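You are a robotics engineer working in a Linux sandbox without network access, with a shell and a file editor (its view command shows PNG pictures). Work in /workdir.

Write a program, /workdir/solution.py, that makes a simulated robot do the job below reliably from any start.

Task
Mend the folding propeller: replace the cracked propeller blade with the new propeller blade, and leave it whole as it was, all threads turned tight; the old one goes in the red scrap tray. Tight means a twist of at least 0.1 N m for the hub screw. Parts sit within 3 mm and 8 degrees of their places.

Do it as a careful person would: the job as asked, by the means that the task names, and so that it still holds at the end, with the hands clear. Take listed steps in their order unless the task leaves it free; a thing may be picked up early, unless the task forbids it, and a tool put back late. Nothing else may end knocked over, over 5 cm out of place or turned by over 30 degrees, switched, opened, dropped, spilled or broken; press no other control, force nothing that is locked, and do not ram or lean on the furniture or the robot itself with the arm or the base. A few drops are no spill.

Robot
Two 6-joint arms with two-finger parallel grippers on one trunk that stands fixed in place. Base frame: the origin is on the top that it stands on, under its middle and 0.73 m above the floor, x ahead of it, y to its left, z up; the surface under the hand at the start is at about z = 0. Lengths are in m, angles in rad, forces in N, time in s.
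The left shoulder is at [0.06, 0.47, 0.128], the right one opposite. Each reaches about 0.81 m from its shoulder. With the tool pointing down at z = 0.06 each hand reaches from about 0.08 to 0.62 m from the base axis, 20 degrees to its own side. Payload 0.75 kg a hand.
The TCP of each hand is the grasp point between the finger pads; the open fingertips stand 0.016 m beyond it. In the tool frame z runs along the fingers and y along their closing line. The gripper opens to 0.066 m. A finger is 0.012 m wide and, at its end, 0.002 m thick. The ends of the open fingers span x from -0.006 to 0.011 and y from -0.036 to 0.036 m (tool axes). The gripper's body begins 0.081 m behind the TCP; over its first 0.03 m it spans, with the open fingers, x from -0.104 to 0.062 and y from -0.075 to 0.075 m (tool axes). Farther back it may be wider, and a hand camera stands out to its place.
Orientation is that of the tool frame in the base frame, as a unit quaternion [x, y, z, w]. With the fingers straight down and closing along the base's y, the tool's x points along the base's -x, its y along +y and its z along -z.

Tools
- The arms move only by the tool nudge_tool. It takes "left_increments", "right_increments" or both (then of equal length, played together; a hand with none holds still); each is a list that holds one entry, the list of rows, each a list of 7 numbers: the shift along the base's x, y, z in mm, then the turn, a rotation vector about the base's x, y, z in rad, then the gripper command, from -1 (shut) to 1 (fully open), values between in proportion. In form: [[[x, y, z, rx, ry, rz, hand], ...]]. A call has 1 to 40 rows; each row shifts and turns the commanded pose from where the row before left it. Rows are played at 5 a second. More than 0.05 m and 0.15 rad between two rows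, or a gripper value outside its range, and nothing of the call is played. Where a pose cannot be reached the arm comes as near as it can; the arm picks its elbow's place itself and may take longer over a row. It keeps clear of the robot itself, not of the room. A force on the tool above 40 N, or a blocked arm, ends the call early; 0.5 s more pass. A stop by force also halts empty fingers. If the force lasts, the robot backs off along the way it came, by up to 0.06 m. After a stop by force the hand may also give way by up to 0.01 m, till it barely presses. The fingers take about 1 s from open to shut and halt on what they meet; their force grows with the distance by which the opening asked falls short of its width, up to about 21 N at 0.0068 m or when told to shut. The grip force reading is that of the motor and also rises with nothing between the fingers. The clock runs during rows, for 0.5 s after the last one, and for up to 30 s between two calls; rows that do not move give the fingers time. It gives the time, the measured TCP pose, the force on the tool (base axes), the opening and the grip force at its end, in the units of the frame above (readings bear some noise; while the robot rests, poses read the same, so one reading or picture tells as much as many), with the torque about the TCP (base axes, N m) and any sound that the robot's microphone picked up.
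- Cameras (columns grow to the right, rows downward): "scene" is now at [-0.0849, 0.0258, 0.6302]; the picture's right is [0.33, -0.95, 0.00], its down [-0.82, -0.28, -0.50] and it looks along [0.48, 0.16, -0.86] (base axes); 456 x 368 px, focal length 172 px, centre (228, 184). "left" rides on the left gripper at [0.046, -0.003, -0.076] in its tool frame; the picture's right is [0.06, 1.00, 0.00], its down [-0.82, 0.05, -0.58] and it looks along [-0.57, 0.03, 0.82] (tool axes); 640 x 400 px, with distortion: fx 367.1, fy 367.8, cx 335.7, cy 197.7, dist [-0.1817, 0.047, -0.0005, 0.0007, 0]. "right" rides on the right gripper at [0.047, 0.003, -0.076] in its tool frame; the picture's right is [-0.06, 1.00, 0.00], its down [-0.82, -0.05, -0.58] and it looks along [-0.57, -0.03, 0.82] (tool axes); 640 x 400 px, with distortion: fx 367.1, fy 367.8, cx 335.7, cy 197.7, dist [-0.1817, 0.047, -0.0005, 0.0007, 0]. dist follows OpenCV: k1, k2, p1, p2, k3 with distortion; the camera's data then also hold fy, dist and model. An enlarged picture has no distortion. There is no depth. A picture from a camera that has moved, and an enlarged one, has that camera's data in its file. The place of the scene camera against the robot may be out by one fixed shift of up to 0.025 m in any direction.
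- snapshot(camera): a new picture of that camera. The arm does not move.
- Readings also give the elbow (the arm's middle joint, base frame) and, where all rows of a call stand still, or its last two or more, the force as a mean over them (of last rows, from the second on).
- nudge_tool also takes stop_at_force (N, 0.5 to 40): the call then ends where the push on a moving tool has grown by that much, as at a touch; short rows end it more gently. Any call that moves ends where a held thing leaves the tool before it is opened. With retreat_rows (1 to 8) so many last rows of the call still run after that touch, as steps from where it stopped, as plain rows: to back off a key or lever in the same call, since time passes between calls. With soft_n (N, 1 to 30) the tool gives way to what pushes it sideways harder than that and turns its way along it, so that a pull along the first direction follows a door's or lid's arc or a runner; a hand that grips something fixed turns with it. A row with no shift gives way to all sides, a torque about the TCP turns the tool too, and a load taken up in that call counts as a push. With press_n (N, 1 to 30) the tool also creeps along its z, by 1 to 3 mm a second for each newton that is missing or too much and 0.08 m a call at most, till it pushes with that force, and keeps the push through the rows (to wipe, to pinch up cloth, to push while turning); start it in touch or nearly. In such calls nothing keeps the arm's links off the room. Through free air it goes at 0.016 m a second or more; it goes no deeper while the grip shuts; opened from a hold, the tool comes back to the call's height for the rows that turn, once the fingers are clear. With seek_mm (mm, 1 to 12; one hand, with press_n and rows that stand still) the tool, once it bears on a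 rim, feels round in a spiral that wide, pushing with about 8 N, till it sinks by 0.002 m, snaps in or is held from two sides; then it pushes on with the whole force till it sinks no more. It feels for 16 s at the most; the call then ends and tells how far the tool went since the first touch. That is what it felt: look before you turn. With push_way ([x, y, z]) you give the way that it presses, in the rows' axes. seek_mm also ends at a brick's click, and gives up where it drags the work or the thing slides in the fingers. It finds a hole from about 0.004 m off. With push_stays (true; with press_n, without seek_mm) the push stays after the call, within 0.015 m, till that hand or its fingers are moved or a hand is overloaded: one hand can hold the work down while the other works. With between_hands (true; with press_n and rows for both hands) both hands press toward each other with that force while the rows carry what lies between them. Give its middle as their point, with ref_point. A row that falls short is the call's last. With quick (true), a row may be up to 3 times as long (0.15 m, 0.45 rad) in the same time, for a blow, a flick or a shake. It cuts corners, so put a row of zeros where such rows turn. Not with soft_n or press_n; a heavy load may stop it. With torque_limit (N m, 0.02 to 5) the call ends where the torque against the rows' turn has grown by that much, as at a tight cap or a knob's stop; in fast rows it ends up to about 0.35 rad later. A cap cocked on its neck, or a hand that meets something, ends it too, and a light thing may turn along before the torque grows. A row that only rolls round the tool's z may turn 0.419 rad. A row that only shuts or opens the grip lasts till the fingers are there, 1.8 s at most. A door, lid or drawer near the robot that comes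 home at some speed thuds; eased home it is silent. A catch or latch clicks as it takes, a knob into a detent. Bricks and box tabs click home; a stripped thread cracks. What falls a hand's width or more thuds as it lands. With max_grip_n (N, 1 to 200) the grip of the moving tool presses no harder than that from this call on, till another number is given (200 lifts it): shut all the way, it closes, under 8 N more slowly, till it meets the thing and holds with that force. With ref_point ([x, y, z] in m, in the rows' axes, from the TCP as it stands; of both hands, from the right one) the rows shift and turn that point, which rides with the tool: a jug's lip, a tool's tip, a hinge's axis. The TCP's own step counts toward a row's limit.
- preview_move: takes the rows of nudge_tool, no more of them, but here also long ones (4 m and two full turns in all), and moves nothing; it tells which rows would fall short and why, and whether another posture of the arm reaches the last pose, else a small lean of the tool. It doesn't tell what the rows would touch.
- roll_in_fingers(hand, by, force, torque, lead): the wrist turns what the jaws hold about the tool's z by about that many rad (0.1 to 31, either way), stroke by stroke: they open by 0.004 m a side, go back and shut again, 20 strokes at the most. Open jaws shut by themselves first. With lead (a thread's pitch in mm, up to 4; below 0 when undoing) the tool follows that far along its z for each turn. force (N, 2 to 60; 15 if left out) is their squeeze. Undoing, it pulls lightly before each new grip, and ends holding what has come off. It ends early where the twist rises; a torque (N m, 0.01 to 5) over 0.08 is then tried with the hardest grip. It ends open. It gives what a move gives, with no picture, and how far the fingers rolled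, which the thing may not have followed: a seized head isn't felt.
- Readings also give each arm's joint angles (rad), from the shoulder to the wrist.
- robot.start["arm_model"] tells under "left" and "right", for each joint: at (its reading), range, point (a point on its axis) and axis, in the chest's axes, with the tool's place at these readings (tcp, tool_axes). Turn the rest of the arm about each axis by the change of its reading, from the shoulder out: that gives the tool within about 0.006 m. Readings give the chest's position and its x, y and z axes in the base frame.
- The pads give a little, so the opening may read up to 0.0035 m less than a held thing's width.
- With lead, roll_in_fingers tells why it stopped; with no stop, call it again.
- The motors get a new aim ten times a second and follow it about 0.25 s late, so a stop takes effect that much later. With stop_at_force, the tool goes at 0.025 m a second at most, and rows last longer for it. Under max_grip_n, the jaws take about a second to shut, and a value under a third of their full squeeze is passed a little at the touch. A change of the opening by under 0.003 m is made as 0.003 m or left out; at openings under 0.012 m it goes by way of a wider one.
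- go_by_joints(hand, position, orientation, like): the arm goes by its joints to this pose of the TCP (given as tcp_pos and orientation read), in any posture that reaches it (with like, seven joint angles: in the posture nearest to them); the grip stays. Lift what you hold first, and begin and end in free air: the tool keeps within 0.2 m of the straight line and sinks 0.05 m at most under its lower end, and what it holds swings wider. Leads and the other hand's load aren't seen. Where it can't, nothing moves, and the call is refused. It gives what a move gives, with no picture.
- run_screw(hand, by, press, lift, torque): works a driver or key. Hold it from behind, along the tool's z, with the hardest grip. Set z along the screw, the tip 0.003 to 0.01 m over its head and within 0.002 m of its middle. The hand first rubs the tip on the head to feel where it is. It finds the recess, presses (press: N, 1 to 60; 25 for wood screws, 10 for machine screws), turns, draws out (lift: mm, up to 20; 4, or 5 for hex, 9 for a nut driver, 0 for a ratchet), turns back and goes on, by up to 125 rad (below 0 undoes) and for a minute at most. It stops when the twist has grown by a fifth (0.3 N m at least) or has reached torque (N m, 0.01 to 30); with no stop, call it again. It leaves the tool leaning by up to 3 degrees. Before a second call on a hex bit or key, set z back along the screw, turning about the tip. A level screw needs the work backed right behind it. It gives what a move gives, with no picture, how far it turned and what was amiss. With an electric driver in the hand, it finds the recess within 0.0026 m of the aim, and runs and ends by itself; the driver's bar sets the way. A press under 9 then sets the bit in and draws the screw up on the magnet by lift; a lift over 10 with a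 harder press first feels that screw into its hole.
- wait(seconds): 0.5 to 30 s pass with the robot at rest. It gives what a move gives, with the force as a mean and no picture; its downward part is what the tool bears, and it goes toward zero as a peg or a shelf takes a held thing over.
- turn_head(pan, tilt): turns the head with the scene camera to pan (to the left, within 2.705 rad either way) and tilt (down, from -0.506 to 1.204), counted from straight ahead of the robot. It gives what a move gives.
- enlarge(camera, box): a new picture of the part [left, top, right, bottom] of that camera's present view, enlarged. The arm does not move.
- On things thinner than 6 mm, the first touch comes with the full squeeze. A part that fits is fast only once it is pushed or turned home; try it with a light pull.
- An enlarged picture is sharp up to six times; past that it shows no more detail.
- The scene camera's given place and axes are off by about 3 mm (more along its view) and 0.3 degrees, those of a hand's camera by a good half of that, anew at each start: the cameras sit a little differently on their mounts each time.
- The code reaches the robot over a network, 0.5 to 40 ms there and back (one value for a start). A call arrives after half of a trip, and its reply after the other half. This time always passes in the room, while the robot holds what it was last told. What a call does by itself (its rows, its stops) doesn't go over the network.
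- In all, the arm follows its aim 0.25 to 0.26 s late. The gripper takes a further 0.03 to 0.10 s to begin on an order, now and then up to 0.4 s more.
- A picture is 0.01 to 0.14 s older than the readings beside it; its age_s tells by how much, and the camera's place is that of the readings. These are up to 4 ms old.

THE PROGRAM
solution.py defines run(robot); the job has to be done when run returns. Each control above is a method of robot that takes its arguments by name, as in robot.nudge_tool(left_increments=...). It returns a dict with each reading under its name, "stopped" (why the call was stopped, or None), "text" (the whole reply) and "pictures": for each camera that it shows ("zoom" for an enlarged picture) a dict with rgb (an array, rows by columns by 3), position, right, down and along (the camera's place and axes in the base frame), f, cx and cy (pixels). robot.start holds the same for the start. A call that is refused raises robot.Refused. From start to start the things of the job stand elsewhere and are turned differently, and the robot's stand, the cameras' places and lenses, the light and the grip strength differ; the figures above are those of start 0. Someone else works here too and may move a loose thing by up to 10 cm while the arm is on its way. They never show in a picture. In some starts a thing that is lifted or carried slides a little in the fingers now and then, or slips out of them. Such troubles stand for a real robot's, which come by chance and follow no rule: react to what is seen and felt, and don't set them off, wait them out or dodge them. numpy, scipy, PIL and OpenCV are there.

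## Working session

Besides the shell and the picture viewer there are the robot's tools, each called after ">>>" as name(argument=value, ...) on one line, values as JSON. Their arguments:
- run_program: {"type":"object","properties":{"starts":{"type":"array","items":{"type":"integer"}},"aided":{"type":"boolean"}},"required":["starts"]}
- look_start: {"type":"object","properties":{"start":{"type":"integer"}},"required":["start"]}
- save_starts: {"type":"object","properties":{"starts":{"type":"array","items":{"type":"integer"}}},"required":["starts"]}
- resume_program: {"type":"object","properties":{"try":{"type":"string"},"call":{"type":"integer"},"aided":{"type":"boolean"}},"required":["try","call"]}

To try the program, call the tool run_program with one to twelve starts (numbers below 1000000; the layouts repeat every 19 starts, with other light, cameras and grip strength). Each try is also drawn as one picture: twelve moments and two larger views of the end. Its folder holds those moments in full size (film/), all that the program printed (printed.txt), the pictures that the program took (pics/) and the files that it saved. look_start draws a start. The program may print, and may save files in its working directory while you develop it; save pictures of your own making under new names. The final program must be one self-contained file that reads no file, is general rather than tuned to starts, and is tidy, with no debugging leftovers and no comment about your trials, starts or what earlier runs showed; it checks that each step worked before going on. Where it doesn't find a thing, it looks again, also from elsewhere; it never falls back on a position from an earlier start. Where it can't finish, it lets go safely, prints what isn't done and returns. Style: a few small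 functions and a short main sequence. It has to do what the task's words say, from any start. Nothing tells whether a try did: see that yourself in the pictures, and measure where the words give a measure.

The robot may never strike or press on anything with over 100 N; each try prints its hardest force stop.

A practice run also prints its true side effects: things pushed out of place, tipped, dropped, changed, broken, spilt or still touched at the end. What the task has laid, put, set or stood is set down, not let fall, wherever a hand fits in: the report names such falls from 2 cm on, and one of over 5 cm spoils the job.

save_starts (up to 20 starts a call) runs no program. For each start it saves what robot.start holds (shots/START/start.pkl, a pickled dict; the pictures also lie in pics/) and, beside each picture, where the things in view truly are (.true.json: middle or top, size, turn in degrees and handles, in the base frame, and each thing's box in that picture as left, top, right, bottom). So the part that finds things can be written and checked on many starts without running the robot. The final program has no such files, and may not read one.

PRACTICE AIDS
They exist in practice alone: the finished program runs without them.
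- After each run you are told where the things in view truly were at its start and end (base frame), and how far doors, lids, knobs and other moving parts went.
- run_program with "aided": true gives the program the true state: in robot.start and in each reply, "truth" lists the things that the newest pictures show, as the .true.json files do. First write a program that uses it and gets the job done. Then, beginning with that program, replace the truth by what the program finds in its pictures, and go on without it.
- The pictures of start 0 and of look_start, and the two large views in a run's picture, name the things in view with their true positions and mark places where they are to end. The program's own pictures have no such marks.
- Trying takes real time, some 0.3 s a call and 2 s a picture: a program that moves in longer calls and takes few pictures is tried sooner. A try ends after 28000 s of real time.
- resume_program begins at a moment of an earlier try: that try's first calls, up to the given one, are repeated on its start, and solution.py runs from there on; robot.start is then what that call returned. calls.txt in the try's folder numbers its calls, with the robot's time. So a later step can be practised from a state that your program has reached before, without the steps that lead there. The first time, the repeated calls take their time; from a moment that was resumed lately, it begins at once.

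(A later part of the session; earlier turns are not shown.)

>>> run_program(starts=[40,43,47,49,50,51,52,53,54,55,56,41], aided=true)

```text
start 40: the program ran to its end; ended at 1382 s after 1074 calls; force stops 0; side effects: none; picture: runs/094_start40/film.png
truly, at the start (base frame, m): propeller blade middle [0.355, 0.046, 0.067], turned 90.0 degrees; propeller blade middle [0.185, 0.082, 0.005], turned 171.0 degrees; hub plate middle [0.355, -0.05, 0.08], turned -90.0 degrees; spinner cap middle [0.355, -0.05, 0.094], turned -90.0 degrees; cracked propeller blade middle [0.355, -0.146, 0.067], turned -90.0 degrees; scrap top [0.47, 0.17, 0.004], turned -90.0 degrees; red scrap tray middle [0.47, 0.17, 0.011], turned -90.0 degrees; cross screwdriver middle [0.377, -0.308, 0.015], turned 45.0 degrees; screw block middle [0.455, -0.158, 0.004], turned -113.0 degrees; lens cap middle [0.275, 0.405, 0.006], turned -90.0 degrees; camera lens middle [0.46, 0.405, 0.015], turned -90.0 degrees; propeller leaflet middle [0.626, -0.074, 0.133], turned -90.0 degrees; large silver thumb nut middle [0.275, 0.48, 0.007], turned -90.0 degrees
truly, at the end (base frame, m): propeller blade middle [0.353, 0.046, 0.067], turned 91.0 degrees; propeller blade middle [0.354, -0.146, 0.067], turned -90.0 degrees; hub plate middle [0.355, -0.05, 0.08], turned -87.0 degrees; hub screw middle [0.355, -0.032, 0.073], turned 77.0 degrees; hub screw middle [0.355, -0.068, 0.073], turned -23.0 degrees; spinner cap middle [0.355, -0.05, 0.094], turned -89.0 degrees; cracked propeller blade middle [0.474, 0.175, 0.009], turned -90.0 degrees; scrap top [0.47, 0.17, 0.004], turned -90.0 degrees; cross screwdriver middle [0.377, -0.308, 0.015], turned 45.0 degrees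; lens cap middle [0.275, 0.405, 0.006], turned -90.0 degrees; large silver thumb nut middle [0.275, 0.48, 0.007], turned -90.0 degrees; camera lens middle [0.46, 0.405, 0.015], turned -90.0 degrees; pan motor middle [0.275, 0.555, 0.01], turned -90.0 degrees; red scrap tray middle [0.47, 0.17, 0.011], turned -90.0 degrees; survey camera middle [0.46, 0.515, 0.022], turned -90.0 degrees; screw block middle [0.455, -0.158, 0.004], turned -113.0 degrees

start 43: the program ran to its end; ended at 743 s after 568 calls; force stops 0; side effects: none; picture: runs/094_start43/film.png
truly, at the start (base frame, m): propeller blade middle [0.305, 0.046, 0.067], turned 90.0 degrees; propeller blade middle [0.061, 0.144, 0.005], turned 33.0 degrees; hub plate middle [0.305, -0.05, 0.08], turned -90.0 degrees; spinner cap middle [0.305, -0.05, 0.094], turned -90.0 degrees; cracked propeller blade middle [0.305, -0.146, 0.067], turned -90.0 degrees; scrap top [0.42, 0.17, 0.004], turned -90.0 degrees; red scrap tray middle [0.42, 0.17, 0.011], turned -90.0 degrees; screw block middle [0.402, -0.201, 0.004], turned -113.0 degrees; cross screwdriver middle [0.134, -0.133, 0.015], turned 118.0 degrees; propeller leaflet middle [0.594, -0.029, 0.133], turned -90.0 degrees; camera lens middle [0.41, 0.405, 0.015], turned -90.0 degrees; lens cap middle [0.225, 0.405, 0.006], turned -90.0 degrees; gimbal yoke middle [0.57, -0.38, 0.033], turned -92.0 degrees; large silver thumb nut middle [0.225, 0.48, 0.007], turned -90.0 degrees; survey camera middle [0.41, 0.515, 0.022], turned -90.0 degrees
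truly, at the end (base frame, m): propeller blade middle [0.305, 0.046, 0.067], turned 90.0 degrees; propeller blade middle [0.22, 0.118, 0.005], turned 32.0 degrees; hub plate middle [0.441, -0.455, 0.008], turned -90.0 degrees; hub screw middle [0.44, -0.437, 0.008], turned 44.0 degrees; hub screw middle [0.441, -0.473, 0.008], turned 84.0 degrees; spinner cap middle [0.419, -0.344, 0.018], turned -90.0 degrees; cracked propeller blade middle [0.42, 0.17, 0.009], turned 90.0 degrees; scrap top [0.42, 0.17, 0.004], turned -90.0 degrees; lens cap middle [0.225, 0.405, 0.006], turned -90.0 degrees; camera lens middle [0.41, 0.405, 0.015], turned -90.0 degrees; large silver thumb nut middle [0.225, 0.48, 0.007], turned -90.0 degrees; screw block middle [0.402, -0.201, 0.004], turned -113.0 degrees; survey camera middle [0.41, 0.515, 0.022], turned -90.0 degrees; red scrap tray middle [0.42, 0.17, 0.011], turned -90.0 degrees; pan motor middle [0.225, 0.555, 0.01], turned -90.0 degrees; cross screwdriver middle [0.134, -0.133, 0.015], turned 118.0 degrees
Trying again: the new blade is not where it was
Trying again: the new blade is not where it was
Trying again: the new blade is not where it was
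Trying again: the new blade is not where it was
Trying again: the new blade is not where it was
Trying again: the new blade is not where it was
Stopped, as it went wrong too often. Not done: set the new blade on its pin; put the hub plate back; turn the screws tight; push the spinner cap on

start 47: the program ran to its end; ended at 1560 s after 1292 calls; force stops 0; side effects: none; picture: runs/094_start47/film.png
truly, at the start (base frame, m): propeller blade middle [0.255, 0.046, 0.067], turned 90.0 degrees; propeller blade middle [0.164, 0.031, 0.005], turned -69.0 degrees; hub plate middle [0.255, -0.05, 0.08], turned -90.0 degrees; spinner cap middle [0.255, -0.05, 0.094], turned -90.0 degrees; cracked propeller blade middle [0.255, -0.146, 0.067], turned -90.0 degrees; scrap top [0.37, 0.17, 0.004], turned -90.0 degrees; red scrap tray middle [0.37, 0.17, 0.011], turned -90.0 degrees; screw block middle [0.382, -0.201, 0.004], turned -83.0 degrees; propeller leaflet middle [0.531, -0.024, 0.133], turned -87.0 degrees; cross screwdriver middle [0.037, -0.174, 0.015], turned 102.0 degrees; camera lens middle [0.36, 0.405, 0.015], turned -90.0 degrees; gimbal yoke middle [0.52, -0.38, 0.033], turned -92.0 degrees; lens cap middle [0.175, 0.405, 0.006], turned -90.0 degrees
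truly, at the end (base frame, m): propeller blade middle [0.255, 0.046, 0.067], turned 90.0 degrees; propeller blade middle [0.254, -0.146, 0.067], turned -91.0 degrees; hub plate middle [0.255, -0.05, 0.08], turned -88.0 degrees; spinner cap middle [0.255, -0.05, 0.094], turned -88.0 degrees; cracked propeller blade middle [0.369, 0.172, 0.009], turned 90.0 degrees; scrap top [0.37, 0.17, 0.004], turned -90.0 degrees; camera lens middle [0.36, 0.405, 0.015], turned -90.0 degrees; lens cap middle [0.175, 0.405, 0.006], turned -90.0 degrees; screw block middle [0.382, -0.201, 0.004], turned -83.0 degrees; survey camera middle [0.36, 0.515, 0.022], turned -90.0 degrees; red scrap tray middle [0.37, 0.17, 0.011], turned -90.0 degrees; large silver thumb nut middle [0.175, 0.48, 0.007], turned -90.0 degrees; gimbal yoke middle [0.52, -0.38, 0.033], turned -92.0 degrees; pan motor middle [0.175, 0.555, 0.01], turned -90.0 degrees; cross screwdriver middle [0.037, -0.174, 0.015], turned 102.0 degrees; propeller leaflet middle [0.531, -0.024, 0.133], turned -87.0 degrees

start 49: the program ran to its end; ended at 1313 s after 1031 calls; force stops 0; side effects: none; picture: runs/094_start49/film.png
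truly, at the start (base frame, m): propeller blade middle [0.355, 0.046, 0.067], turned 90.0 degrees; propeller blade middle [0.185, 0.105, 0.005], turned 28.0 degrees; hub plate middle [0.355, -0.05, 0.08], turned -90.0 degrees; spinner cap middle [0.355, -0.05, 0.094], turned -90.0 degrees; cracked propeller blade middle [0.355, -0.146, 0.067], turned -90.0 degrees; scrap top [0.47, 0.17, 0.004], turned -90.0 degrees; cross screwdriver middle [0.24, -0.141, 0.015], turned 92.0 degrees; red scrap tray middle [0.47, 0.17, 0.011], turned -90.0 degrees; screw block middle [0.461, -0.139, 0.004], turned -57.0 degrees; propeller leaflet middle [0.64, 0.068, 0.133], turned -89.0 degrees; lens cap middle [0.275, 0.405, 0.006], turned -90.0 degrees; camera lens middle [0.46, 0.405, 0.015], turned -90.0 degrees; large silver thumb nut middle [0.275, 0.48, 0.007], turned -90.0 degrees; gimbal yoke middle [0.62, -0.38, 0.033], turned -92.0 degrees
truly, at the end (base frame, m): propeller blade middle [0.354, 0.046, 0.067], turned 90.0 degrees; propeller blade middle [0.354, -0.146, 0.067], turned -91.0 degrees; hub plate middle [0.355, -0.05, 0.08], turned -87.0 degrees; spinner cap middle [0.355, -0.05, 0.094], turned -85.0 degrees; cracked propeller blade middle [0.47, 0.173, 0.009], turned -90.0 degrees; scrap top [0.47, 0.17, 0.004], turned -90.0 degrees; lens cap middle [0.275, 0.405, 0.006], turned -90.0 degrees; large silver thumb nut middle [0.275, 0.48, 0.007], turned -90.0 degrees; camera lens middle [0.46, 0.405, 0.015], turned -90.0 degrees; cross screwdriver middle [0.24, -0.141, 0.015], turned 92.0 degrees; pan motor middle [0.275, 0.555, 0.01], turned -90.0 degrees; survey camera middle [0.46, 0.515, 0.022], turned -90.0 degrees; red scrap tray middle [0.47, 0.17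, 0.011], turned -90.0 degrees; screw block middle [0.461, -0.139, 0.004], turned -57.0 degrees; gimbal yoke middle [0.62, -0.38, 0.033], turned -92.0 degrees; gimbal mounting plate middle [0.36, 0.68, 0.024], turned -90.0 degrees

start 50: the program ran to its end; ended at 1312 s after 1032 calls; force stops 0; side effects: none; picture: runs/094_start50/film.png
truly, at the start (base frame, m): propeller blade middle [0.305, 0.046, 0.067], turned 90.0 degrees; propeller blade middle [0.156, 0.084, 0.005], turned -91.0 degrees; hub plate middle [0.305, -0.05, 0.08], turned -90.0 degrees; spinner cap middle [0.305, -0.05, 0.094], turned -90.0 degrees; cracked propeller blade middle [0.305, -0.146, 0.067], turned -90.0 degrees; scrap top [0.42, 0.17, 0.004], turned -90.0 degrees; red scrap tray middle [0.42, 0.17, 0.011], turned -90.0 degrees; screw block middle [0.429, -0.169, 0.004], turned -122.0 degrees; cross screwdriver middle [0.127, -0.152, 0.015], turned 92.0 degrees; propeller leaflet middle [0.59, -0.051, 0.133], turned -91.0 degrees; camera lens middle [0.41, 0.405, 0.015], turned -90.0 degrees; lens cap middle [0.225, 0.405, 0.006], turned -90.0 degrees; gimbal yoke middle [0.57, -0.38, 0.033], turned -92.0 degrees
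truly, at the end (base frame, m): propeller blade middle [0.306, 0.045, 0.067], turned 89.0 degrees; propeller blade middle [0.304, -0.146, 0.067], turned -91.0 degrees; hub plate middle [0.305, -0.05, 0.08], turned -88.0 degrees; spinner cap middle [0.305, -0.05, 0.094], turned -88.0 degrees; cracked propeller blade middle [0.421, 0.173, 0.009], turned 89.0 degrees; scrap top [0.42, 0.17, 0.004], turned -90.0 degrees; lens cap middle [0.225, 0.405, 0.006], turned -90.0 degrees; camera lens middle [0.41, 0.405, 0.015], turned -90.0 degrees; large silver thumb nut middle [0.225, 0.48, 0.007], turned -90.0 degrees; survey camera middle [0.41, 0.515, 0.022], turned -90.0 degrees; red scrap tray middle [0.42, 0.17, 0.011], turned -90.0 degrees; screw block middle [0.429, -0.169, 0.004], turned -122.0 degrees; pan motor middle [0.225, 0.555, 0.01], turned -90.0 degrees; cross screwdriver middle [0.127, -0.152, 0.015], turned 92.0 degrees; gimbal yoke middle [0.57, -0.38, 0.033], turned -92.0 degrees; gimbal mounting plate middle [0.31, 0.68, 0.024], turned -90.0 degrees

start 51: the program ran to its end; ended at 1260 s after 1000 calls; force stops 0; side effects: none; picture: runs/094_start51/film.png
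truly, at the start (base frame, m): propeller blade middle [0.355, -0.004, 0.067], turned 90.0 degrees; propeller blade middle [0.309, 0.201, 0.005], turned -4.0 degrees; hub plate middle [0.355, -0.1, 0.08], turned -90.0 degrees; spinner cap middle [0.355, -0.1, 0.094], turned -90.0 degrees; cracked propeller blade middle [0.355, -0.196, 0.067], turned -90.0 degrees; scrap top [0.47, 0.12, 0.004], turned -90.0 degrees; cross screwdriver middle [0.23, -0.281, 0.015], turned 114.0 degrees; red scrap tray middle [0.47, 0.12, 0.011], turned -90.0 degrees; screw block middle [0.485, -0.187, 0.004], turned -80.0 degrees; lens cap middle [0.275, 0.355, 0.006], turned -90.0 degrees; propeller leaflet middle [0.639, -0.095, 0.133], turned -91.0 degrees; camera lens middle [0.46, 0.355, 0.015], turned -90.0 degrees
truly, at the end (base frame, m): propeller blade middle [0.356, -0.005, 0.067], turned 89.0 degrees; propeller blade middle [0.354, -0.196, 0.067], turned -91.0 degrees; hub plate middle [0.356, -0.1, 0.08], turned -88.0 degrees; spinner cap middle [0.355, -0.1, 0.094], turned -89.0 degrees; cracked propeller blade middle [0.474, 0.12, 0.009], turned -89.0 degrees; scrap top [0.47, 0.12, 0.004], turned -90.0 degrees; lens cap middle [0.275, 0.355, 0.006], turned -90.0 degrees; cross screwdriver middle [0.23, -0.281, 0.015], turned 114.0 degrees; large silver thumb nut middle [0.275, 0.43, 0.007], turned -90.0 degrees; camera lens middle [0.46, 0.355, 0.015], turned -90.0 degrees; pan motor middle [0.275, 0.505, 0.01], turned -90.0 degrees; survey camera middle [0.46, 0.465, 0.022], turned -90.0 degrees; screw block middle [0.485, -0.187, 0.004], turned -80.0 degrees; red scrap tray middle [0.47, 0.12, 0.011], turned -90.0 degrees; gimbal mounting plate middle [0.36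, 0.63, 0.024], turned -90.0 degrees; gimbal yoke middle [0.62, -0.43, 0.033], turned -92.0 degrees

start 52: the program ran to its end; ended at 1492 s after 1183 calls; force stops 6, the hardest at 44 N; side effects: none; picture: runs/094_start52/film.png
truly, at the start (base frame, m): propeller blade middle [0.355, -0.004, 0.067], turned 90.0 degrees; propeller blade middle [0.179, 0.052, 0.005], turned 30.0 degrees; hub plate middle [0.355, -0.1, 0.08], turned -90.0 degrees; spinner cap middle [0.355, -0.1, 0.094], turned -90.0 degrees; cracked propeller blade middle [0.355, -0.196, 0.067], turned -90.0 degrees; scrap top [0.47, 0.12, 0.004], turned -90.0 degrees; red scrap tray middle [0.47, 0.12, 0.011], turned -90.0 degrees; cross screwdriver middle [0.126, -0.173, 0.015], turned 122.0 degrees; lens cap middle [0.275, 0.355, 0.006], turned -90.0 degrees; screw block middle [0.507, -0.134, 0.004], turned -90.0 degrees; camera lens middle [0.46, 0.355, 0.015], turned -90.0 degrees; propeller leaflet middle [0.637, -0.055, 0.133], turned -90.0 degrees; large silver thumb nut middle [0.275, 0.43, 0.007], turned -90.0 degrees; gimbal yoke middle [0.62, -0.43, 0.033], turned -92.0 degrees; survey camera middle [0.46, 0.465, 0.022], turned -90.0 degrees
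truly, at the end (base frame, m): propeller blade middle [0.356, -0.004, 0.067], turned 89.0 degrees; propeller blade middle [0.179, 0.052, 0.005], turned 30.0 degrees; hub plate middle [0.355, -0.1, 0.08], turned -95.0 degrees; hub screw middle [0.355, -0.118, 0.079], turned -143.0 degrees; spinner cap middle [0.41, -0.388, 0.018], turned -90.0 degrees; cracked propeller blade middle [0.356, -0.196, 0.067], turned -90.0 degrees; scrap top [0.47, 0.12, 0.004], turned -90.0 degrees; lens cap middle [0.275, 0.355, 0.006], turned -90.0 degrees; large silver thumb nut middle [0.275, 0.43, 0.007], turned -90.0 degrees; camera lens middle [0.46, 0.355, 0.015], turned -90.0 degrees; pan motor middle [0.275, 0.505, 0.01], turned -90.0 degrees; cross screwdriver middle [0.126, -0.173, 0.015], turned 122.0 degrees; survey camera middle [0.46, 0.465, 0.022], turned -90.0 degrees; screw block middle [0.507, -0.134, 0.004], turned -90.0 degrees; red scrap tray middle [0.47, 0.12, 0.011], turned -90.0 degrees; gimbal mounting plate middle [0.36, 0.63, 0.024], turned -90.0 degrees
Trying again: the hub plate has left the fingers
Stopped, as a hub screw does not come out. Not done: undo the screws and take the hub plate off; put the cracked blade in the scrap tray; set the new blade on its pin; put the hub plate back; turn the screws tight; push the spinner cap on

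start 53: the program ran to its end; ended at 1335 s after 1033 calls; force stops 0; side effects: none; picture: runs/094_start53/film.png
truly, at the start (base frame, m): propeller blade middle [0.305, -0.004, 0.067], turned 90.0 degrees; propeller blade middle [0.129, 0.074, 0.005], turned -79.0 degrees; hub plate middle [0.305, -0.1, 0.08], turned -90.0 degrees; spinner cap middle [0.305, -0.1, 0.094], turned -90.0 degrees; cracked propeller blade middle [0.305, -0.196, 0.067], turned -90.0 degrees; scrap top [0.42, 0.12, 0.004], turned -90.0 degrees; red scrap tray middle [0.42, 0.12, 0.011], turned -90.0 degrees; screw block middle [0.419, -0.136, 0.004], turned -107.0 degrees; cross screwdriver middle [0.123, -0.203, 0.015], turned 111.0 degrees; propeller leaflet middle [0.578, -0.121, 0.133], turned -90.0 degrees; camera lens middle [0.41, 0.355, 0.015], turned -90.0 degrees; lens cap middle [0.225, 0.355, 0.006], turned -90.0 degrees; large silver thumb nut middle [0.225, 0.43, 0.007], turned -90.0 degrees; gimbal yoke middle [0.57, -0.43, 0.033], turned -92.0 degrees; survey camera middle [0.41, 0.465, 0.022], turned -90.0 degrees
truly, at the end (base frame, m): propeller blade middle [0.305, -0.004, 0.067], turned 89.0 degrees; propeller blade middle [0.304, -0.196, 0.067], turned -91.0 degrees; hub plate middle [0.305, -0.1, 0.08], turned -88.0 degrees; spinner cap middle [0.305, -0.1, 0.094], turned -91.0 degrees; cracked propeller blade middle [0.426, 0.122, 0.009], turned -85.0 degrees; scrap top [0.42, 0.12, 0.004], turned -90.0 degrees; lens cap middle [0.225, 0.355, 0.006], turned -90.0 degrees; camera lens middle [0.41, 0.355, 0.015], turned -90.0 degrees; large silver thumb nut middle [0.225, 0.43, 0.007], turned -90.0 degrees; survey camera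 middle [0.41, 0.465, 0.022], turned -90.0 degrees; pan motor middle [0.225, 0.505, 0.01], turned -90.0 degrees; cross screwdriver middle [0.123, -0.203, 0.015], turned 111.0 degrees; screw block middle [0.419, -0.136, 0.004], turned -107.0 degrees; red scrap tray middle [0.42, 0.12, 0.011], turned -90.0 degrees; gimbal yoke middle [0.57, -0.43, 0.033], turned -92.0 degrees; gimbal mounting plate middle [0.31, 0.63, 0.024], turned -90.0 degrees
Trying again: the new blade is not where it was

start 54: the program ran to its end; ended at 1270 s after 987 calls; force stops 0; side effects: none; picture: runs/094_start54/film.png
truly, at the start (base frame, m): propeller blade middle [0.355, 0.046, 0.067], turned 90.0 degrees; propeller blade middle [0.175, 0.003, 0.005], turned -171.0 degrees; hub plate middle [0.355, -0.05, 0.08], turned -90.0 degrees; spinner cap middle [0.355, -0.05, 0.094], turned -90.0 degrees; cracked propeller blade middle [0.355, -0.146, 0.067], turned -90.0 degrees; scrap top [0.424, 0.05, 0.004], turned -90.0 degrees; cross screwdriver middle [0.229, -0.258, 0.015], turned 85.0 degrees; red scrap tray middle [0.424, 0.05, 0.011], turned -90.0 degrees; screw block middle [0.433, -0.214, 0.004], turned -109.0 degrees; propeller leaflet middle [0.626, 0.082, 0.133], turned -86.0 degrees; lens cap middle [0.275, 0.405, 0.006], turned -90.0 degrees; camera lens middle [0.46, 0.405, 0.015], turned -90.0 degrees; gimbal yoke middle [0.62, -0.38, 0.033], turned -92.0 degrees; large silver thumb nut middle [0.275, 0.48, 0.007], turned -90.0 degrees
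truly, at the end (base frame, m): propeller blade middle [0.355, 0.046, 0.067], turned 90.0 degrees; propeller blade middle [0.354, -0.146, 0.067], turned -91.0 degrees; hub plate middle [0.355, -0.05, 0.08], turned -88.0 degrees; spinner cap middle [0.355, -0.05, 0.094], turned -90.0 degrees; cracked propeller blade middle [0.422, 0.049, 0.009], turned -91.0 degrees; scrap top [0.424, 0.05, 0.004], turned -91.0 degrees; lens cap middle [0.275, 0.405, 0.006], turned -90.0 degrees; cross screwdriver middle [0.229, -0.258, 0.015], turned 85.0 degrees; large silver thumb nut middle [0.275, 0.48, 0.007], turned -90.0 degrees; camera lens middle [0.46, 0.405, 0.015], turned -90.0 degrees; screw block middle [0.433, -0.214, 0.004], turned -109.0 degrees; pan motor middle [0.275, 0.555, 0.01], turned -90.0 degrees; survey camera middle [0.46, 0.515, 0.022], turned -90.0 degrees; red scrap tray middle [0.424, 0.05, 0.011], turned -91.0 degrees; gimbal yoke middle [0.62, -0.38, 0.033], turned -92.0 degrees; gimbal mounting plate middle [0.36, 0.68, 0.024], turned -90.0 degrees

start 55: the program ran to its end; ended at 2547 s after 2182 calls; force stops 0; side effects: none; picture: runs/094_start55/film.png
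truly, at the start (base frame, m): propeller blade middle [0.305, -0.004, 0.067], turned 90.0 degrees; propeller blade middle [0.061, 0.107, 0.005], turned 178.0 degrees; hub plate middle [0.305, -0.1, 0.08], turned -90.0 degrees; spinner cap middle [0.305, -0.1, 0.094], turned -90.0 degrees; cracked propeller blade middle [0.305, -0.196, 0.067], turned -90.0 degrees; scrap top [0.42, 0.12, 0.004], turned -90.0 degrees; red scrap tray middle [0.42, 0.12, 0.011], turned -90.0 degrees; cross screwdriver middle [0.142, -0.204, 0.015], turned 66.0 degrees; screw block middle [0.408, -0.122, 0.004], turned -104.0 degrees; propeller leaflet middle [0.58, -0.067, 0.133], turned -90.0 degrees; lens cap middle [0.225, 0.355, 0.006], turned -90.0 degrees; camera lens middle [0.41, 0.355, 0.015], turned -90.0 degrees
truly, at the end (base frame, m): propeller blade middle [0.305, -0.004, 0.067], turned 90.0 degrees; propeller blade middle [0.304, -0.196, 0.067], turned -91.0 degrees; hub plate middle [0.305, -0.1, 0.08], turned -85.0 degrees; spinner cap middle [0.423, -0.355, 0.018], turned -94.0 degrees; cracked propeller blade middle [0.421, 0.124, 0.009], turned -89.0 degrees; scrap top [0.42, 0.12, 0.004], turned -90.0 degrees; lens cap middle [0.225, 0.355, 0.006], turned -90.0 degrees; camera lens middle [0.41, 0.355, 0.015], turned -90.0 degrees; large silver thumb nut middle [0.225, 0.43, 0.007], turned -90.0 degrees; survey camera middle [0.41, 0.465, 0.022], turned -90.0 degrees; pan motor middle [0.225, 0.505, 0.01], turned -90.0 degrees; cross screwdriver middle [0.142, -0.204, 0.015], turned 66.0 degrees; red scrap tray middle [0.42, 0.12, 0.011], turned -90.0 degrees; screw block middle [0.408, -0.122, 0.004], turned -104.0 degrees; gimbal yoke middle [0.57, -0.43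, 0.033], turned -92.0 degrees; gimbal mounting plate middle [0.31, 0.63, 0.024], turned -90.0 degrees
Trying again: the spinner cap does not go onto the hub
Trying again: the spinner cap does not go onto the hub
Trying again: the spinner cap does not go onto the hub
Trying again: the spinner cap does not go onto the hub
Trying again: the spinner cap does not go onto the hub
Trying again: the spinner cap does not go onto the hub
Stopped, as it went wrong too often. Not done: push the spinner cap on

start 56: the program ran to its end; ended at 1273 s after 978 calls; force stops 0; side effects: none; picture: runs/094_start56/film.png
truly, at the start (base frame, m): propeller blade middle [0.305, -0.004, 0.067], turned 90.0 degrees; propeller blade middle [0.186, 0.161, 0.005], turned 144.0 degrees; hub plate middle [0.305, -0.1, 0.08], turned -90.0 degrees; spinner cap middle [0.305, -0.1, 0.094], turned -90.0 degrees; cracked propeller blade middle [0.305, -0.196, 0.067], turned -90.0 degrees; scrap top [0.42, 0.12, 0.004], turned -90.0 degrees; red scrap tray middle [0.42, 0.12, 0.011], turned -90.0 degrees; screw block middle [0.406, -0.13, 0.004], turned -117.0 degrees; propeller leaflet middle [0.594, -0.055, 0.133], turned -90.0 degrees; gimbal yoke middle [0.57, -0.43, 0.033], turned -92.0 degrees; cross screwdriver middle [0.11, -0.225, 0.015], turned 91.0 degrees; camera lens middle [0.41, 0.355, 0.015], turned -90.0 degrees; lens cap middle [0.225, 0.355, 0.006], turned -90.0 degrees
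truly, at the end (base frame, m): propeller blade middle [0.305, -0.004, 0.067], turned 90.0 degrees; propeller blade middle [0.304, -0.196, 0.067], turned -90.0 degrees; hub plate middle [0.305, -0.1, 0.08], turned -86.0 degrees; spinner cap middle [0.305, -0.1, 0.094], turned -89.0 degrees; cracked propeller blade middle [0.42, 0.123, 0.009], turned -90.0 degrees; scrap top [0.42, 0.12, 0.004], turned -90.0 degrees; lens cap middle [0.225, 0.355, 0.006], turned -90.0 degrees; camera lens middle [0.41, 0.355, 0.015], turned -90.0 degrees; large silver thumb nut middle [0.225, 0.43, 0.007], turned -90.0 degrees; survey camera middle [0.41, 0.465, 0.022], turned -90.0 degrees; pan motor middle [0.225, 0.505, 0.01], turned -90.0 degrees; cross screwdriver middle [0.11, -0.225, 0.015], turned 91.0 degrees; screw block middle [0.406, -0.13, 0.004], turned -117.0 degrees; red scrap tray middle [0.42, 0.12, 0.011], turned -90.0 degrees; gimbal yoke middle [0.57, -0.43, 0.033], turned -92.0 degrees; gimbal mounting plate middle [0.31, 0.63, 0.024], turned -90.0 degrees

start 41: the program ran to its end; ended at 2306 s after 1895 calls; force stops 0; side effects: none; picture: runs/094_start41/film.png
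truly, at the start (base frame, m): propeller blade middle [0.255, 0.046, 0.067], turned 90.0 degrees; propeller blade middle [0.19, 0.233, 0.005], turned -125.0 degrees; hub plate middle [0.255, -0.05, 0.08], turned -90.0 degrees; spinner cap middle [0.255, -0.05, 0.094], turned -90.0 degrees; cracked propeller blade middle [0.255, -0.146, 0.067], turned -90.0 degrees; scrap top [0.347, 0.028, 0.004], turned -89.0 degrees; propeller leaflet middle [0.519, 0.015, 0.133], turned -92.0 degrees; red scrap tray middle [0.347, 0.028, 0.011], turned -89.0 degrees; screw block middle [0.347, -0.211, 0.004], turned -62.0 degrees; cross screwdriver middle [0.115, -0.156, 0.015], turned 61.0 degrees; gimbal yoke middle [0.52, -0.38, 0.033], turned -92.0 degrees; camera lens middle [0.36, 0.405, 0.015], turned -90.0 degrees; lens cap middle [0.175, 0.405, 0.006], turned -90.0 degrees
truly, at the end (base frame, m): propeller blade middle [0.254, 0.045, 0.067], turned 91.0 degrees; propeller blade middle [0.254, -0.146, 0.067], turned -91.0 degrees; hub plate middle [0.255, -0.05, 0.08], turned -87.0 degrees; hub screw middle [0.255, -0.068, 0.073], turned 20.0 degrees; spinner cap middle [0.405, -0.295, 0.018], turned -81.0 degrees; cracked propeller blade middle [0.349, 0.031, 0.009], turned 90.0 degrees; scrap top [0.347, 0.028, 0.004], turned -89.0 degrees; camera lens middle [0.36, 0.405, 0.015], turned -90.0 degrees; screw block middle [0.347, -0.211, 0.004], turned -62.0 degrees; lens cap middle [0.175, 0.405, 0.006], turned -90.0 degrees; survey camera middle [0.36, 0.515, 0.022], turned -90.0 degrees; large silver thumb nut middle [0.175, 0.48, 0.007], turned -90.0 degrees; gimbal yoke middle [0.52, -0.38, 0.033], turned -92.0 degrees; cross screwdriver middle [0.115, -0.156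, 0.015], turned 61.0 degrees; pan motor middle [0.175, 0.555, 0.01], turned -90.0 degrees; red scrap tray middle [0.347, 0.028, 0.011], turned -89.0 degrees
Trying again: the new blade is not where it was
Trying again: the new blade is not where it was
Trying again: the new blade is not where it was
Trying again: the new blade is not where it was
Trying again: the new blade is not where it was
Trying again: the spinner cap is not where it was
Trying again: the spinner cap does not go onto the hub
Trying again: the spinner cap does not go onto the hub
Trying again: the spinner cap does not go onto the hub
Trying again: the spinner cap does not go onto the hub
Trying again: the spinner cap does not go onto the hub
Stopped, as it went wrong too often. Not done: push the spinner cap on
```

```bash
cd /workdir; cat runs/094_start43/log.txt | sed -n '/===== fit_blade/,$p' | tr -s ' ' | cut -c1-170 | head -70
```

```text
===== fit_blade 625.5
 TRUTH ('cracked', [(420, 170, 9, 90, 0)]) ('blade', [(305, 46, 67, 90, 0), (61, 144, 5, 33, 0), (420, 170, 9, 90, 0)]) ('hub plate', [(441, -455, 8, -90, 0)]) ('hub scre
on edge new blade left 4 to [164. 64. 13. -19. -7.9 44.5] 1
 fit41 new blade True 85 97 rel [-0.5 1. -3.5 0.2 -0.3 0.7] at [ -5.4 102.1 0.1 0. -0. 32.4]
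 agree new blade [1. 1. 1. 1.]
 fit42 new blade True 106 119 rel [-0.5 -0. -1.5 0.1 -0.1 0.2] at [ -5.5 102.7 0.1 0. -0. 32.2]
 agree new blade [1. 1. 1. 1.]
 fit43 new blade True 116 158 rel [ 1.1 -1.2 -0.1 -0. -0.1 0.5] at [ -7. 102.8 0.1 0. -0. 31.7]
 agree new blade [1. 1. 1. 1.]
edge l t649 [ 4.2 -5.9 19.6 -1.7 -0.5 0.8] F [ 3.5 -4.5 6.9] gap 1.0 
[(305, 46, 67, 90, 0), (66, 135, 17, 32, 73), (420, 170, 9, 90, 0)]
edge down l t659 [ 1.8 -2. 5.2 -0.8 -0.1 0.6] F [2.9 1.2 8.6] gap 1.0 
[(305, 46, 67, 90, 0), (222, 117, 16, 40, 62), (420, 170, 9, 90, 0)]
locate new blade 1.00 [153. 74.8 0. 0. 0. 32.6]
 fit45 new blade True 74 91 rel [-0.9 0.9 -0.4 0. 0.5 0.7] at [152.1 75.7 -0. 0. -0. 31.7]
hand over new blade left 13 to [212. 0. 0. 0. 0. -90.] right 0
 fit46 new blade False 0 8 rel [0. 0. 0. 0. 0. 0.] at [152.1 75.7 -0. 0. -0. 31.7]
Trying again: the new blade is not where it was
 TRUTH ('cracked', [(420, 170, 9, 90, 0)]) ('blade', [(305, 46, 67, 90, 0), (220, 118, 5, 32, 0), (420, 170, 9, 90, 0)]) ('hub plate', [(441, -455, 8, -90, 0)]) ('hub scr
locate new blade 1.00 [152.1 75.7 0. 0. 0. 32.6]
 fit48 new blade True 74 91 rel [0. 0.1 0.2 0. 0.5 0.7] at [152. 75.7 -0. 0. -0. 31.7]
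hand over new blade left 13 to [212. 0. 0. 0. 0. -90.] right 0
 fit49 new blade False 1 9 rel [-0. -0. -0. 0. 0. 0.] at [152. 75.7 -0. 0. -0. 31.7]
Trying again: the new blade is not where it was
 TRUTH ('cracked', [(420, 170, 9, 90, 0)]) ('blade', [(305, 46, 67, 90, 0), (220, 118, 5, 32, 0), (420, 170, 9, 90, 0)]) ('hub plate', [(441, -455, 8, -90, 0)]) ('hub scr
locate new blade 1.00 [152. 75.7 0. 0. 0. 32.6]
 fit51 new blade True 74 91 rel [-0.1 -0. 0.3 0. 0.5 0.7] at [152.1 75.7 -0. 0. -0. 31.7]
hand over new blade left 13 to [212. 0. 0. 0. 0. -90.] right 0
 fit52 new blade False 1 9 rel [0. 0. 0. 0. 0. 0.] at [152.1 75.7 -0. 0. -0. 31.7]
Trying again: the new blade is not where it was
 TRUTH ('cracked', [(420, 170, 9, 90, 0)]) ('blade', [(305, 46, 67, 90, 0), (220, 118, 5, 32, 0), (420, 170, 9, 90, 0)]) ('hub plate', [(441, -455, 8, -90, 0)]) ('hub scr
locate new blade 1.00 [152.1 75.7 0. 0. 0. 32.6]
 fit54 new blade True 76 91 rel [-0. 0.1 0.2 0. 0.5 0.7] at [152.1 75.7 -0. 0. -0. 31.7]
hand over new blade left 13 to [212. 0. 0. 0. 0. -90.] right 0
 fit55 new blade False 1 9 rel [ 0. 0. 0. 0. -0. 0.] at [152.1 75.7 -0. 0. -0. 31.7]
Trying again: the new blade is not where it was
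 TRUTH ('cracked', [(420, 170, 9, 90, 0)]) ('blade', [(305, 46, 67, 90, 0), (220, 118, 5, 32, 0), (420, 170, 9, 90, 0)]) ('hub plate', [(441, -455, 8, -90, 0)]) ('hub scr
locate new blade 1.00 [152.1 75.7 0. 0. 0. 32.6]
 fit57 new blade True 76 91 rel [0. 0.1 0.1 0. 0.5 0.7] at [152. 75.7 -0. 0. -0. 31.7]
hand over new blade left 13 to [212. 0. 0. 0. 0. -90.] right 0
 fit58 new blade False 2 10 rel [ 0. 0. 0. 0. -0. 0.] at [152. 75.7 -0. 0. -0. 31.7]
Trying again: the new blade is not where it was
 TRUTH ('cracked', [(420, 170, 9, 90, 0)]) ('blade', [(305, 46, 67, 90, 0), (220, 118, 5, 32, 0), (420, 170, 9, 90, 0)]) ('hub plate', [(441, -455, 8, -90, 0)]) ('hub scr
locate new blade 1.00 [152. 75.7 0. 0. 0. 32.6]
 fit60 new blade True 76 91 rel [-0. -0. 0.3 0. 0.5 0.7] at [152.1 75.7 -0. 0. -0. 31.7]
hand over new blade left 13 to [212. 0. 0. 0. 0. -90.] right 0
 fit61 new blade False 1 9 rel [0. 0. 0. 0. 0. 0.] at [152.1 75.7 -0. 0. -0. 31.7]
Trying again: the new blade is not where it was
 TRUTH ('cracked', [(420, 170, 9, 90, 0)]) ('blade', [(305, 46, 67, 90, 0), (220, 118, 5, 32, 0), (420, 170, 9, 90, 0)]) ('hub plate', [(441, -455, 8, -90, 0)]) ('hub scr
Stopped, as it went wrong too often. Not done: set the new blade on its pin; put the hub plate back; turn the screws tight; push the spinner cap on
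===== end 742.8
 TRUTH ('cracked', [(420, 170, 9, 90, 0)]) ('blade', [(305, 46, 67, 90, 0), (220, 118, 5, 32, 0), (420, 170, 9, 90, 0)]) ('hub plate', [(441, -455, 8, -90, 0)]) ('hub scr
```

```bash
cd /workdir && cat runs/094_start41/log.txt | sed -n '/===== fit_blade/,/===== fit_plate/p' | tr -s ' ' | cut -c1-170 | head -60;  cat runs/094_start53/log.txt | sed -n '/===== fit_blade/,/===== fit_plate/p' | tr -s ' ' | cut -c1-170 | head -24
```

```text
===== fit_blade 621.0
 TRUTH ('cracked', [(349, 31, 9, 90, 0)]) ('blade', [(255, 46, 67, 90, 0), (190, 233, 5, -125, 0), (349, 31, 9, 90, 0)]) ('hub plate', [(443, -434, 8, -91, 0)]) ('hub scr
hand over new blade left 17 to [172. -16. 0. 0. 0. 90.] right 19
 fit36 new blade False 0 7 rel [0. 0. 0. 0. 0. 0.] at [ 240. 295.2 0. 0. 0. -125.6]
Trying again: the new blade is not where it was
 TRUTH ('cracked', [(349, 31, 9, 90, 0)]) ('blade', [(255, 46, 67, 90, 0), (190, 233, 5, -125, 0), (349, 31, 9, 90, 0)]) ('hub plate', [(443, -434, 8, -91, 0)]) ('hub scr
locate new blade 0.97 [ 238. 293.2 0. -0. -0. -123.9]
 fit38 new blade True 78 104 rel [-1.9 -1.7 0.8 0. 1. 1.4] at [ 239.7 295. 0. 0. 0. -125.6]
hand over new blade left 17 to [172. -16. 0. 0. 0. 90.] right 19
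 fit39 new blade False 0 5 rel [0. 0. 0. 0. 0. 0.] at [ 239.7 295. 0. 0. 0. -125.6]
Trying again: the new blade is not where it was
 TRUTH ('cracked', [(349, 31, 9, 90, 0)]) ('blade', [(255, 46, 67, 90, 0), (190, 233, 5, -125, 0), (349, 31, 9, 90, 0)]) ('hub plate', [(443, -434, 8, -91, 0)]) ('hub scr
locate new blade 0.97 [ 237.7 293. 0. -0. -0. -123.9]
 fit41 new blade True 81 104 rel [-1.9 -1.7 0.8 0. 1. 1.4] at [ 239.5 294.9 0. 0. 0. -125.5]
hand over new blade left 17 to [172. -16. 0. 0. 0. 90.] right 19
 fit42 new blade False 0 5 rel [0. 0. 0. 0. 0. 0.] at [ 239.5 294.9 0. 0. 0. -125.5]
Trying again: the new blade is not where it was
 TRUTH ('cracked', [(349, 31, 9, 90, 0)]) ('blade', [(255, 46, 67, 90, 0), (190, 233, 5, -125, 0), (349, 31, 9, 90, 0)]) ('hub plate', [(443, -434, 8, -91, 0)]) ('hub scr
locate new blade 0.98 [ 237.5 292.9 0. -0. -0. -123.9]
 fit44 new blade True 81 105 rel [-1.9 -1.7 0.9 -0. 1. 1.4] at [ 239.3 294.8 0. 0. 0. -125.5]
hand over new blade left 17 to [172. -16. 0. 0. 0. 90.] right 19
 fit45 new blade False 0 5 rel [0. 0. 0. 0. 0. 0.] at [ 239.3 294.8 0. 0. 0. -125.5]
Trying again: the new blade is not where it was
 TRUTH ('cracked', [(349, 31, 9, 90, 0)]) ('blade', [(255, 46, 67, 90, 0), (190, 233, 5, -125, 0), (349, 31, 9, 90, 0)]) ('hub plate', [(443, -434, 8, -91, 0)]) ('hub scr
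locate new blade 0.98 [ 237.3 292.8 0. -0. -0. -123.9]
 fit47 new blade True 80 105 rel [-2. -1.7 1. -0. 1. 1.4] at [ 239.2 294.7 0. 0. 0. -125.5]
hand over new blade left 17 to [172. -16. 0. 0. 0. 90.] right 19
 fit48 new blade False 0 6 rel [0. 0. 0. 0. 0. 0.] at [ 239.2 294.7 0. 0. 0. -125.5]
Trying again: the new blade is not where it was
 TRUTH ('cracked', [(349, 31, 9, 90, 0)]) ('blade', [(255, 46, 67, 90, 0), (190, 233, 5, -125, 0), (349, 31, 9, 90, 0)]) ('hub plate', [(443, -434, 8, -91, 0)]) ('hub scr
locate new blade 0.98 [ 237.2 292.7 0. -0. -0. -123.9]
 fit50 new blade True 79 105 rel [-1.9 -1.7 1. -0. 1. 1.4] at [ 239. 294.6 0. 0. 0. -125.5]
hand over new blade left 9 to [180. 32. 0. 0. 0. 165.] right 9
 fit51 new blade True 55 67 rel [-1.3 0.6 0.6 -0. 0.1 -0.3] at [ 240.2 294.8 0. 0. 0. -125.3]
 agree new blade [1. 1. 1. 1.]
 fit52 new blade True 63 86 rel [-1.2 0.2 -0.2 0. 0. 0. ] at [ 241.2 294.9 0. 0. 0. -125.3]
 agree new blade [1. 1. 1. 1.]
 fit53 new blade True 82 153 rel [-0. 0.5 -0.2 0. -0. -0.2] at [ 241.1 295.5 0. 0. 0. -125.1]
 agree new blade [1. 1. 1. 1.]
at l t799 [-0.1 0.2 -0.3 0. -0. -0.4] F [-3. 1.4 -1.9] gap 36.0 
shut l t800 [-0.1 0.2 -0.3 0.1 0.1 -0. ] F [ 3.2 -1.7 0.2] gap 23.0 
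up l t802 [ 1.1 -0.1 0.4 -0.1 -0.2 -0.1] F [ 1. -0.4 -0.9] gap 23.0 
 fit54 new blade True 51 98 rel [-0. 0. 1.7 -1.4 -0.5 -0.6] at [182.6 31.6 29.3 -2.3 0.3 165.5]
 fit55 new blade True 84 122 rel [ 0. 0. 0.1 -0.1 -0.1 -0.1] at [182.6 31.7 29.2 -2.5 0.4 165.5]
in hand new blade [-0.2 0.2 1.2 -0.1 -1.7 -0.4] gap 22.9 [(255, 46, 67, 90, 0), (99, 48, 32, 168, 4), (349, 31, 9, 90, 0)]
set l t815 [-0.2 -0.7 -1.9 -0. 0. -0.1] F [ 3.8 -9.6 4.4] gap 22.9 
hand over new blade right 9 to [ 180. -192. 0. 0. 0. -90.] right 0
 fit56 new blade True 56 68 rel [-0. -1.3 -0.7 -0. 0.9 -2.4] at [179.1 31.4 0. 0. -0. 167.4]
 agree new blade [1. 1. 1. 1.]
 fit57 new blade True 59 86 rel [ 0.2 0.3 0. 0. -0. 0.1] at [179.4 31.5 0. 0. -0. 167.2]
 agree new blade [1. 1. 1. 1.]
 fit58 new blade True 75 144 rel [ 0.3 -0.1 -0.1 -0. -0. 0.1] at [179.3 31.8 0. 0. -0. 167.1]
 agree new blade [1. 1. 1. 1.]
at r t841 [ 0.1 -0.2 -0. -0.1 -0. -0. ] F [ 0.5 2.3 -0.7] gap 36.0 
shut r t842 [ 0.1 -0.2 -0. -0.1 -0. -0. ] F [ 1.3 4.2 -0.3] gap 23.0 
up r t844 [ 0.5 -1.4 -3.1 -0.4 -0.2 -0. ] F [ 2.4 7. -1.5] gap 22.9 
 fit59 new blade True 59 94 rel [-0.3 -0.3 2.4 -2.1 -0.2 -1.1] at [ 178.6 -193.3 27.7 1.2 1.6 -89.3]
 fit60 new blade True 90 119 rel [-0. 0.1 -0.1 -0.5 -0.1 -0. ] at [ 178.8 -192.4 28.5 1.8 2. -89.3]
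in hand new blade [-0.4 -0.1 1.9 0.1 -2.6 -1. ] gap 23.0 [(255, 46, 67, 90, 0), (179, -271, 25, -89, 6), (349, 31, 9, 90, 0)]
set r t858 [-0.9 -0.1 -0.3 -0.1 0.1 -0.1] F [0.8 1. 1.7] gap 22.9 
===== fit_blade 620.3
 TRUTH ('cracked', [(426, 122, 9, -85, 0)]) ('blade', [(305, -4, 67, 90, 0), (129, 74, 5, -79, 0), (426, 122, 9, -85, 0)]) ('hub plate', [(437, -456, 8, -90, 0)]) ('hub s
on edge new blade right 8 to [ 204. 0. 13. -14.1 18.4 -103.8] 1
 fit41 new blade True 96 116 rel [ 0.8 1.6 0.8 -0.1 -0. 0.2] at [111.7 151.3 0. -0. -0. -78.5]
 agree new blade [1. 1. 1. 1.]
 fit42 new blade False 0 128 rel [0. 0. 0. 0. 0. 0.] at [111.7 151.3 0. -0. -0. -78.5]
Trying again: the new blade is not where it was
 TRUTH ('cracked', [(426, 122, 9, -85, 0)]) ('blade', [(305, -4, 67, 90, 0), (215, 103, 5, -50, 0), (426, 122, 9, -85, 0)]) ('hub plate', [(437, -456, 8, -90, 0)]) ('hub 
locate new blade 1.00 [161.7 163.3 0. 0. 0. -49.7]
 fit44 new blade True 65 102 rel [-0.7 -0.3 0. 0. -0.2 -0.2] at [162. 164. 0. 0. -0. -49.4]
hand over new blade left 0 to [228. 0. 0. 0. 0. 150.] right 0
 fit45 new blade True 89 112 rel [ 1.6 -1. -0.1 0.1 0.1 0.1] at [162.7 164.6 0. 0. -0. -49.4]
 agree new blade [1. 1. 1. 1.]
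 fit46 new blade True 100 142 rel [ 0.8 1.3 0.4 -0.1 0. -0.1] at [163.9 164.6 0. 0. -0. -49.4]
 agree new blade [1. 1. 1. 1.]
 fit47 new blade True 94 178 rel [-0.4 -0.4 -0.3 0. -0.5 0.7] at [163.4 164.6 0. 0. -0. -50.2]
 agree new blade [1. 1. 1. 1.]
at l t650 [-0.7 1.8 0.5 0.1 0.2 -0.1] F [-2.1 4.5 -3.8] gap 36.0 
shut l t651 [-0.4 1. 0.8 -0.1 0.1 -0.3] F [ 0.2 -1.1 -0.2] gap 23.2 
up l t654 [-0.2 -1.6 1.7 -0.4 -0.1 -0.1] F [ 1.4 -3.4 -1.6] gap 23.2 
 fit48 new blade True 91 149 rel [-0.1 1.2 0.4 0.1 0.7 -1. ] at [228.2 0.6 29.8 -0.5 0.3 151.1]
 fit49 new blade True 98 147 rel [-0. 0.1 -0.2 0.1 0. -0. ] at [228.3 0.5 30. -0.6 0.3 151.1]
in hand new blade [-2.3 0.1 0.2 -0.2 -0.2 -1.5] gap 23.2 [(305, -4, 67, 90, 0), (160, 37, 33, 151, 0), (426, 122, 9, -85, 0)]
set l t670 [ 0.4 -1.1 1.2 -0.3 -0.2 -0. ] F [-2.8 6. 0.4] gap 23.2 
```

```bash
cd /workdir && W=150 ./lg 094 52 | grep -v "^ s " | cut -c1-200 | sed -n '1,60p'; W=130 ./lg 094 52 "^ s " | awk 'NR%6==1' | head -48
```

```text
===== survey 2.5
 TRUTH ('cracked', [(355, -196, 67, -90, 0)]) ('blade', [(355, -4, 67, 90, 0), (179, 52, 5, 30, 0), (355, -196, 67, -90, 0)]) ('hub plate', [(355, -10
locate propeller jig 0.98 [ 356. -100. 0. 0. 0. 0.5]
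locate scrap tray 1.00 [476. 116. 0. -0. -0. -91.8]
locate new blade 0.99 [116. 12. 0. 0. 0. 28.6]
cracks [0.98 0.04]
===== remove_cap 37.0
 TRUTH ('cracked', [(355, -196, 67, -90, 0)]) ('blade', [(355, -4, 67, 90, 0), (179, 52, 5, 30, 0), (355, -196, 67, -90, 0)]) ('hub plate', [(355, -10
carry spinner cap right [ 0. 0. 33. 0. 0. 0.] to [ 420. -390. 0. 0. 0. -0.3]
at r t51 [-0.5 0.4 3.3 -0. -0.1 0. ] F [0.4 0.7 2.2] gap 40.2 
shut r t52 [ 0.9 -2.2 4.2 -0.3 0. -0.5] F [-1.3 -2. 3.7] gap 27.5 
 !! right t55.0 pop
up r t55 [ 0.1 0.1 0.3 0.1 -0.1 -0. ] F [-1.4 -3.3 -2. ] gap 27.5 pop
in hand spinner cap [-1.7 -1.3 4.6 -0.2 -1.7 -0.6] gap 27.5 [(413, -387, 48, -90, 1)]
set r t64 [-1.3 -0.8 -1.8 -0.3 0.3 0. ] F [-1.3 -0.2 -1.7] gap 27.5 
===== remove_plate 70.0
 TRUTH ('cracked', [(355, -196, 67, -90, 0)]) ('blade', [(355, -4, 67, 90, 0), (179, 52, 5, 30, 0), (355, -196, 67, -90, 0)]) ('hub plate', [(355, -10
 !! right t95.5 stopped in row 3 (right hand): the force on the tool passed its limit at 42 N (the readings are from after the 
 !! right t173.8 stopped in row 3 (right hand): the force on the tool passed its limit at 44 N (the readings are from after the 
 fit23 hub plate False 44 243 rel [ 0. 0. 0. -0. -0. -0.] at [ 362.3 -100.2 72. 0. 0. 89.6]
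 !! right t648.6 stopped in row 3 (right hand): the force on the tool passed its limit at 42 N (the readings are from after the 
 !! right t676.8 stopped in row 3 (right hand): the held thing left the tool; the commanded pose is now the measured one 
 !! right t694.0 stopped in row 8 (right hand): the force on the tool passed its limit at 40 N (the readings are from after the 
 !! right t699.6 stopped in row 5 (right hand): the held thing left the tool; the commanded pose is now the measured one 
 !! right t721.7 stopped in row 3 (right hand): the force on the tool passed its limit at 40 N (the readings are from after the 
carry hub plate right [ 1.5 0. 22. 0. 0. 0. ] to [ 210. -140. 0. 0. 0. 89.6]
at r t928 [ 0.8 1.1 5.9 0.3 -0.3 -0.2] F [2.1 1.7 7.3] gap 27.0 
shut r t930 [ 1.3 1.2 5.9 0.3 -0.5 -0.2] F [ 0. -1.7 6.4] gap 13.5 
 !! right t932.4 stopped in row 10 (right hand): the held thing left the tool; the commanded pose is now the measured one 
up r t932 [ 2.3 1.3 0.1 0.6 -0.5 0.1] F [1.8 2.2 1.8] gap 0.0 stopped in row 10 (right hand): the held thing left the tool; the commanded pose is now 
Trying again: the hub plate has left the fingers
 TRUTH ('cracked', [(355, -196, 67, -90, 0)]) ('blade', [(356, -4, 67, 89, 0), (179, 52, 5, 30, 0), (355, -196, 67, -90, 0)]) ('hub plate', [(355, -10
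orient 0 0.35
 !! right t992.1 stopped in row 3 (right hand): the force on the tool passed its limit at 42 N (the readings are from after the 
Stopped, as a hub screw does not come out. Not done: undo the screws and take the hub plate off; put the cracked blade in the scrap tray; set the new 
===== end 1491.8
 TRUTH ('cracked', [(356, -196, 67, -90, 0)]) ('blade', [(356, -4, 67, 89, 0), (179, 52, 5, 30, 0), (356, -196, 67, -90, 0)]) ('hub plate', [(355, -10
```

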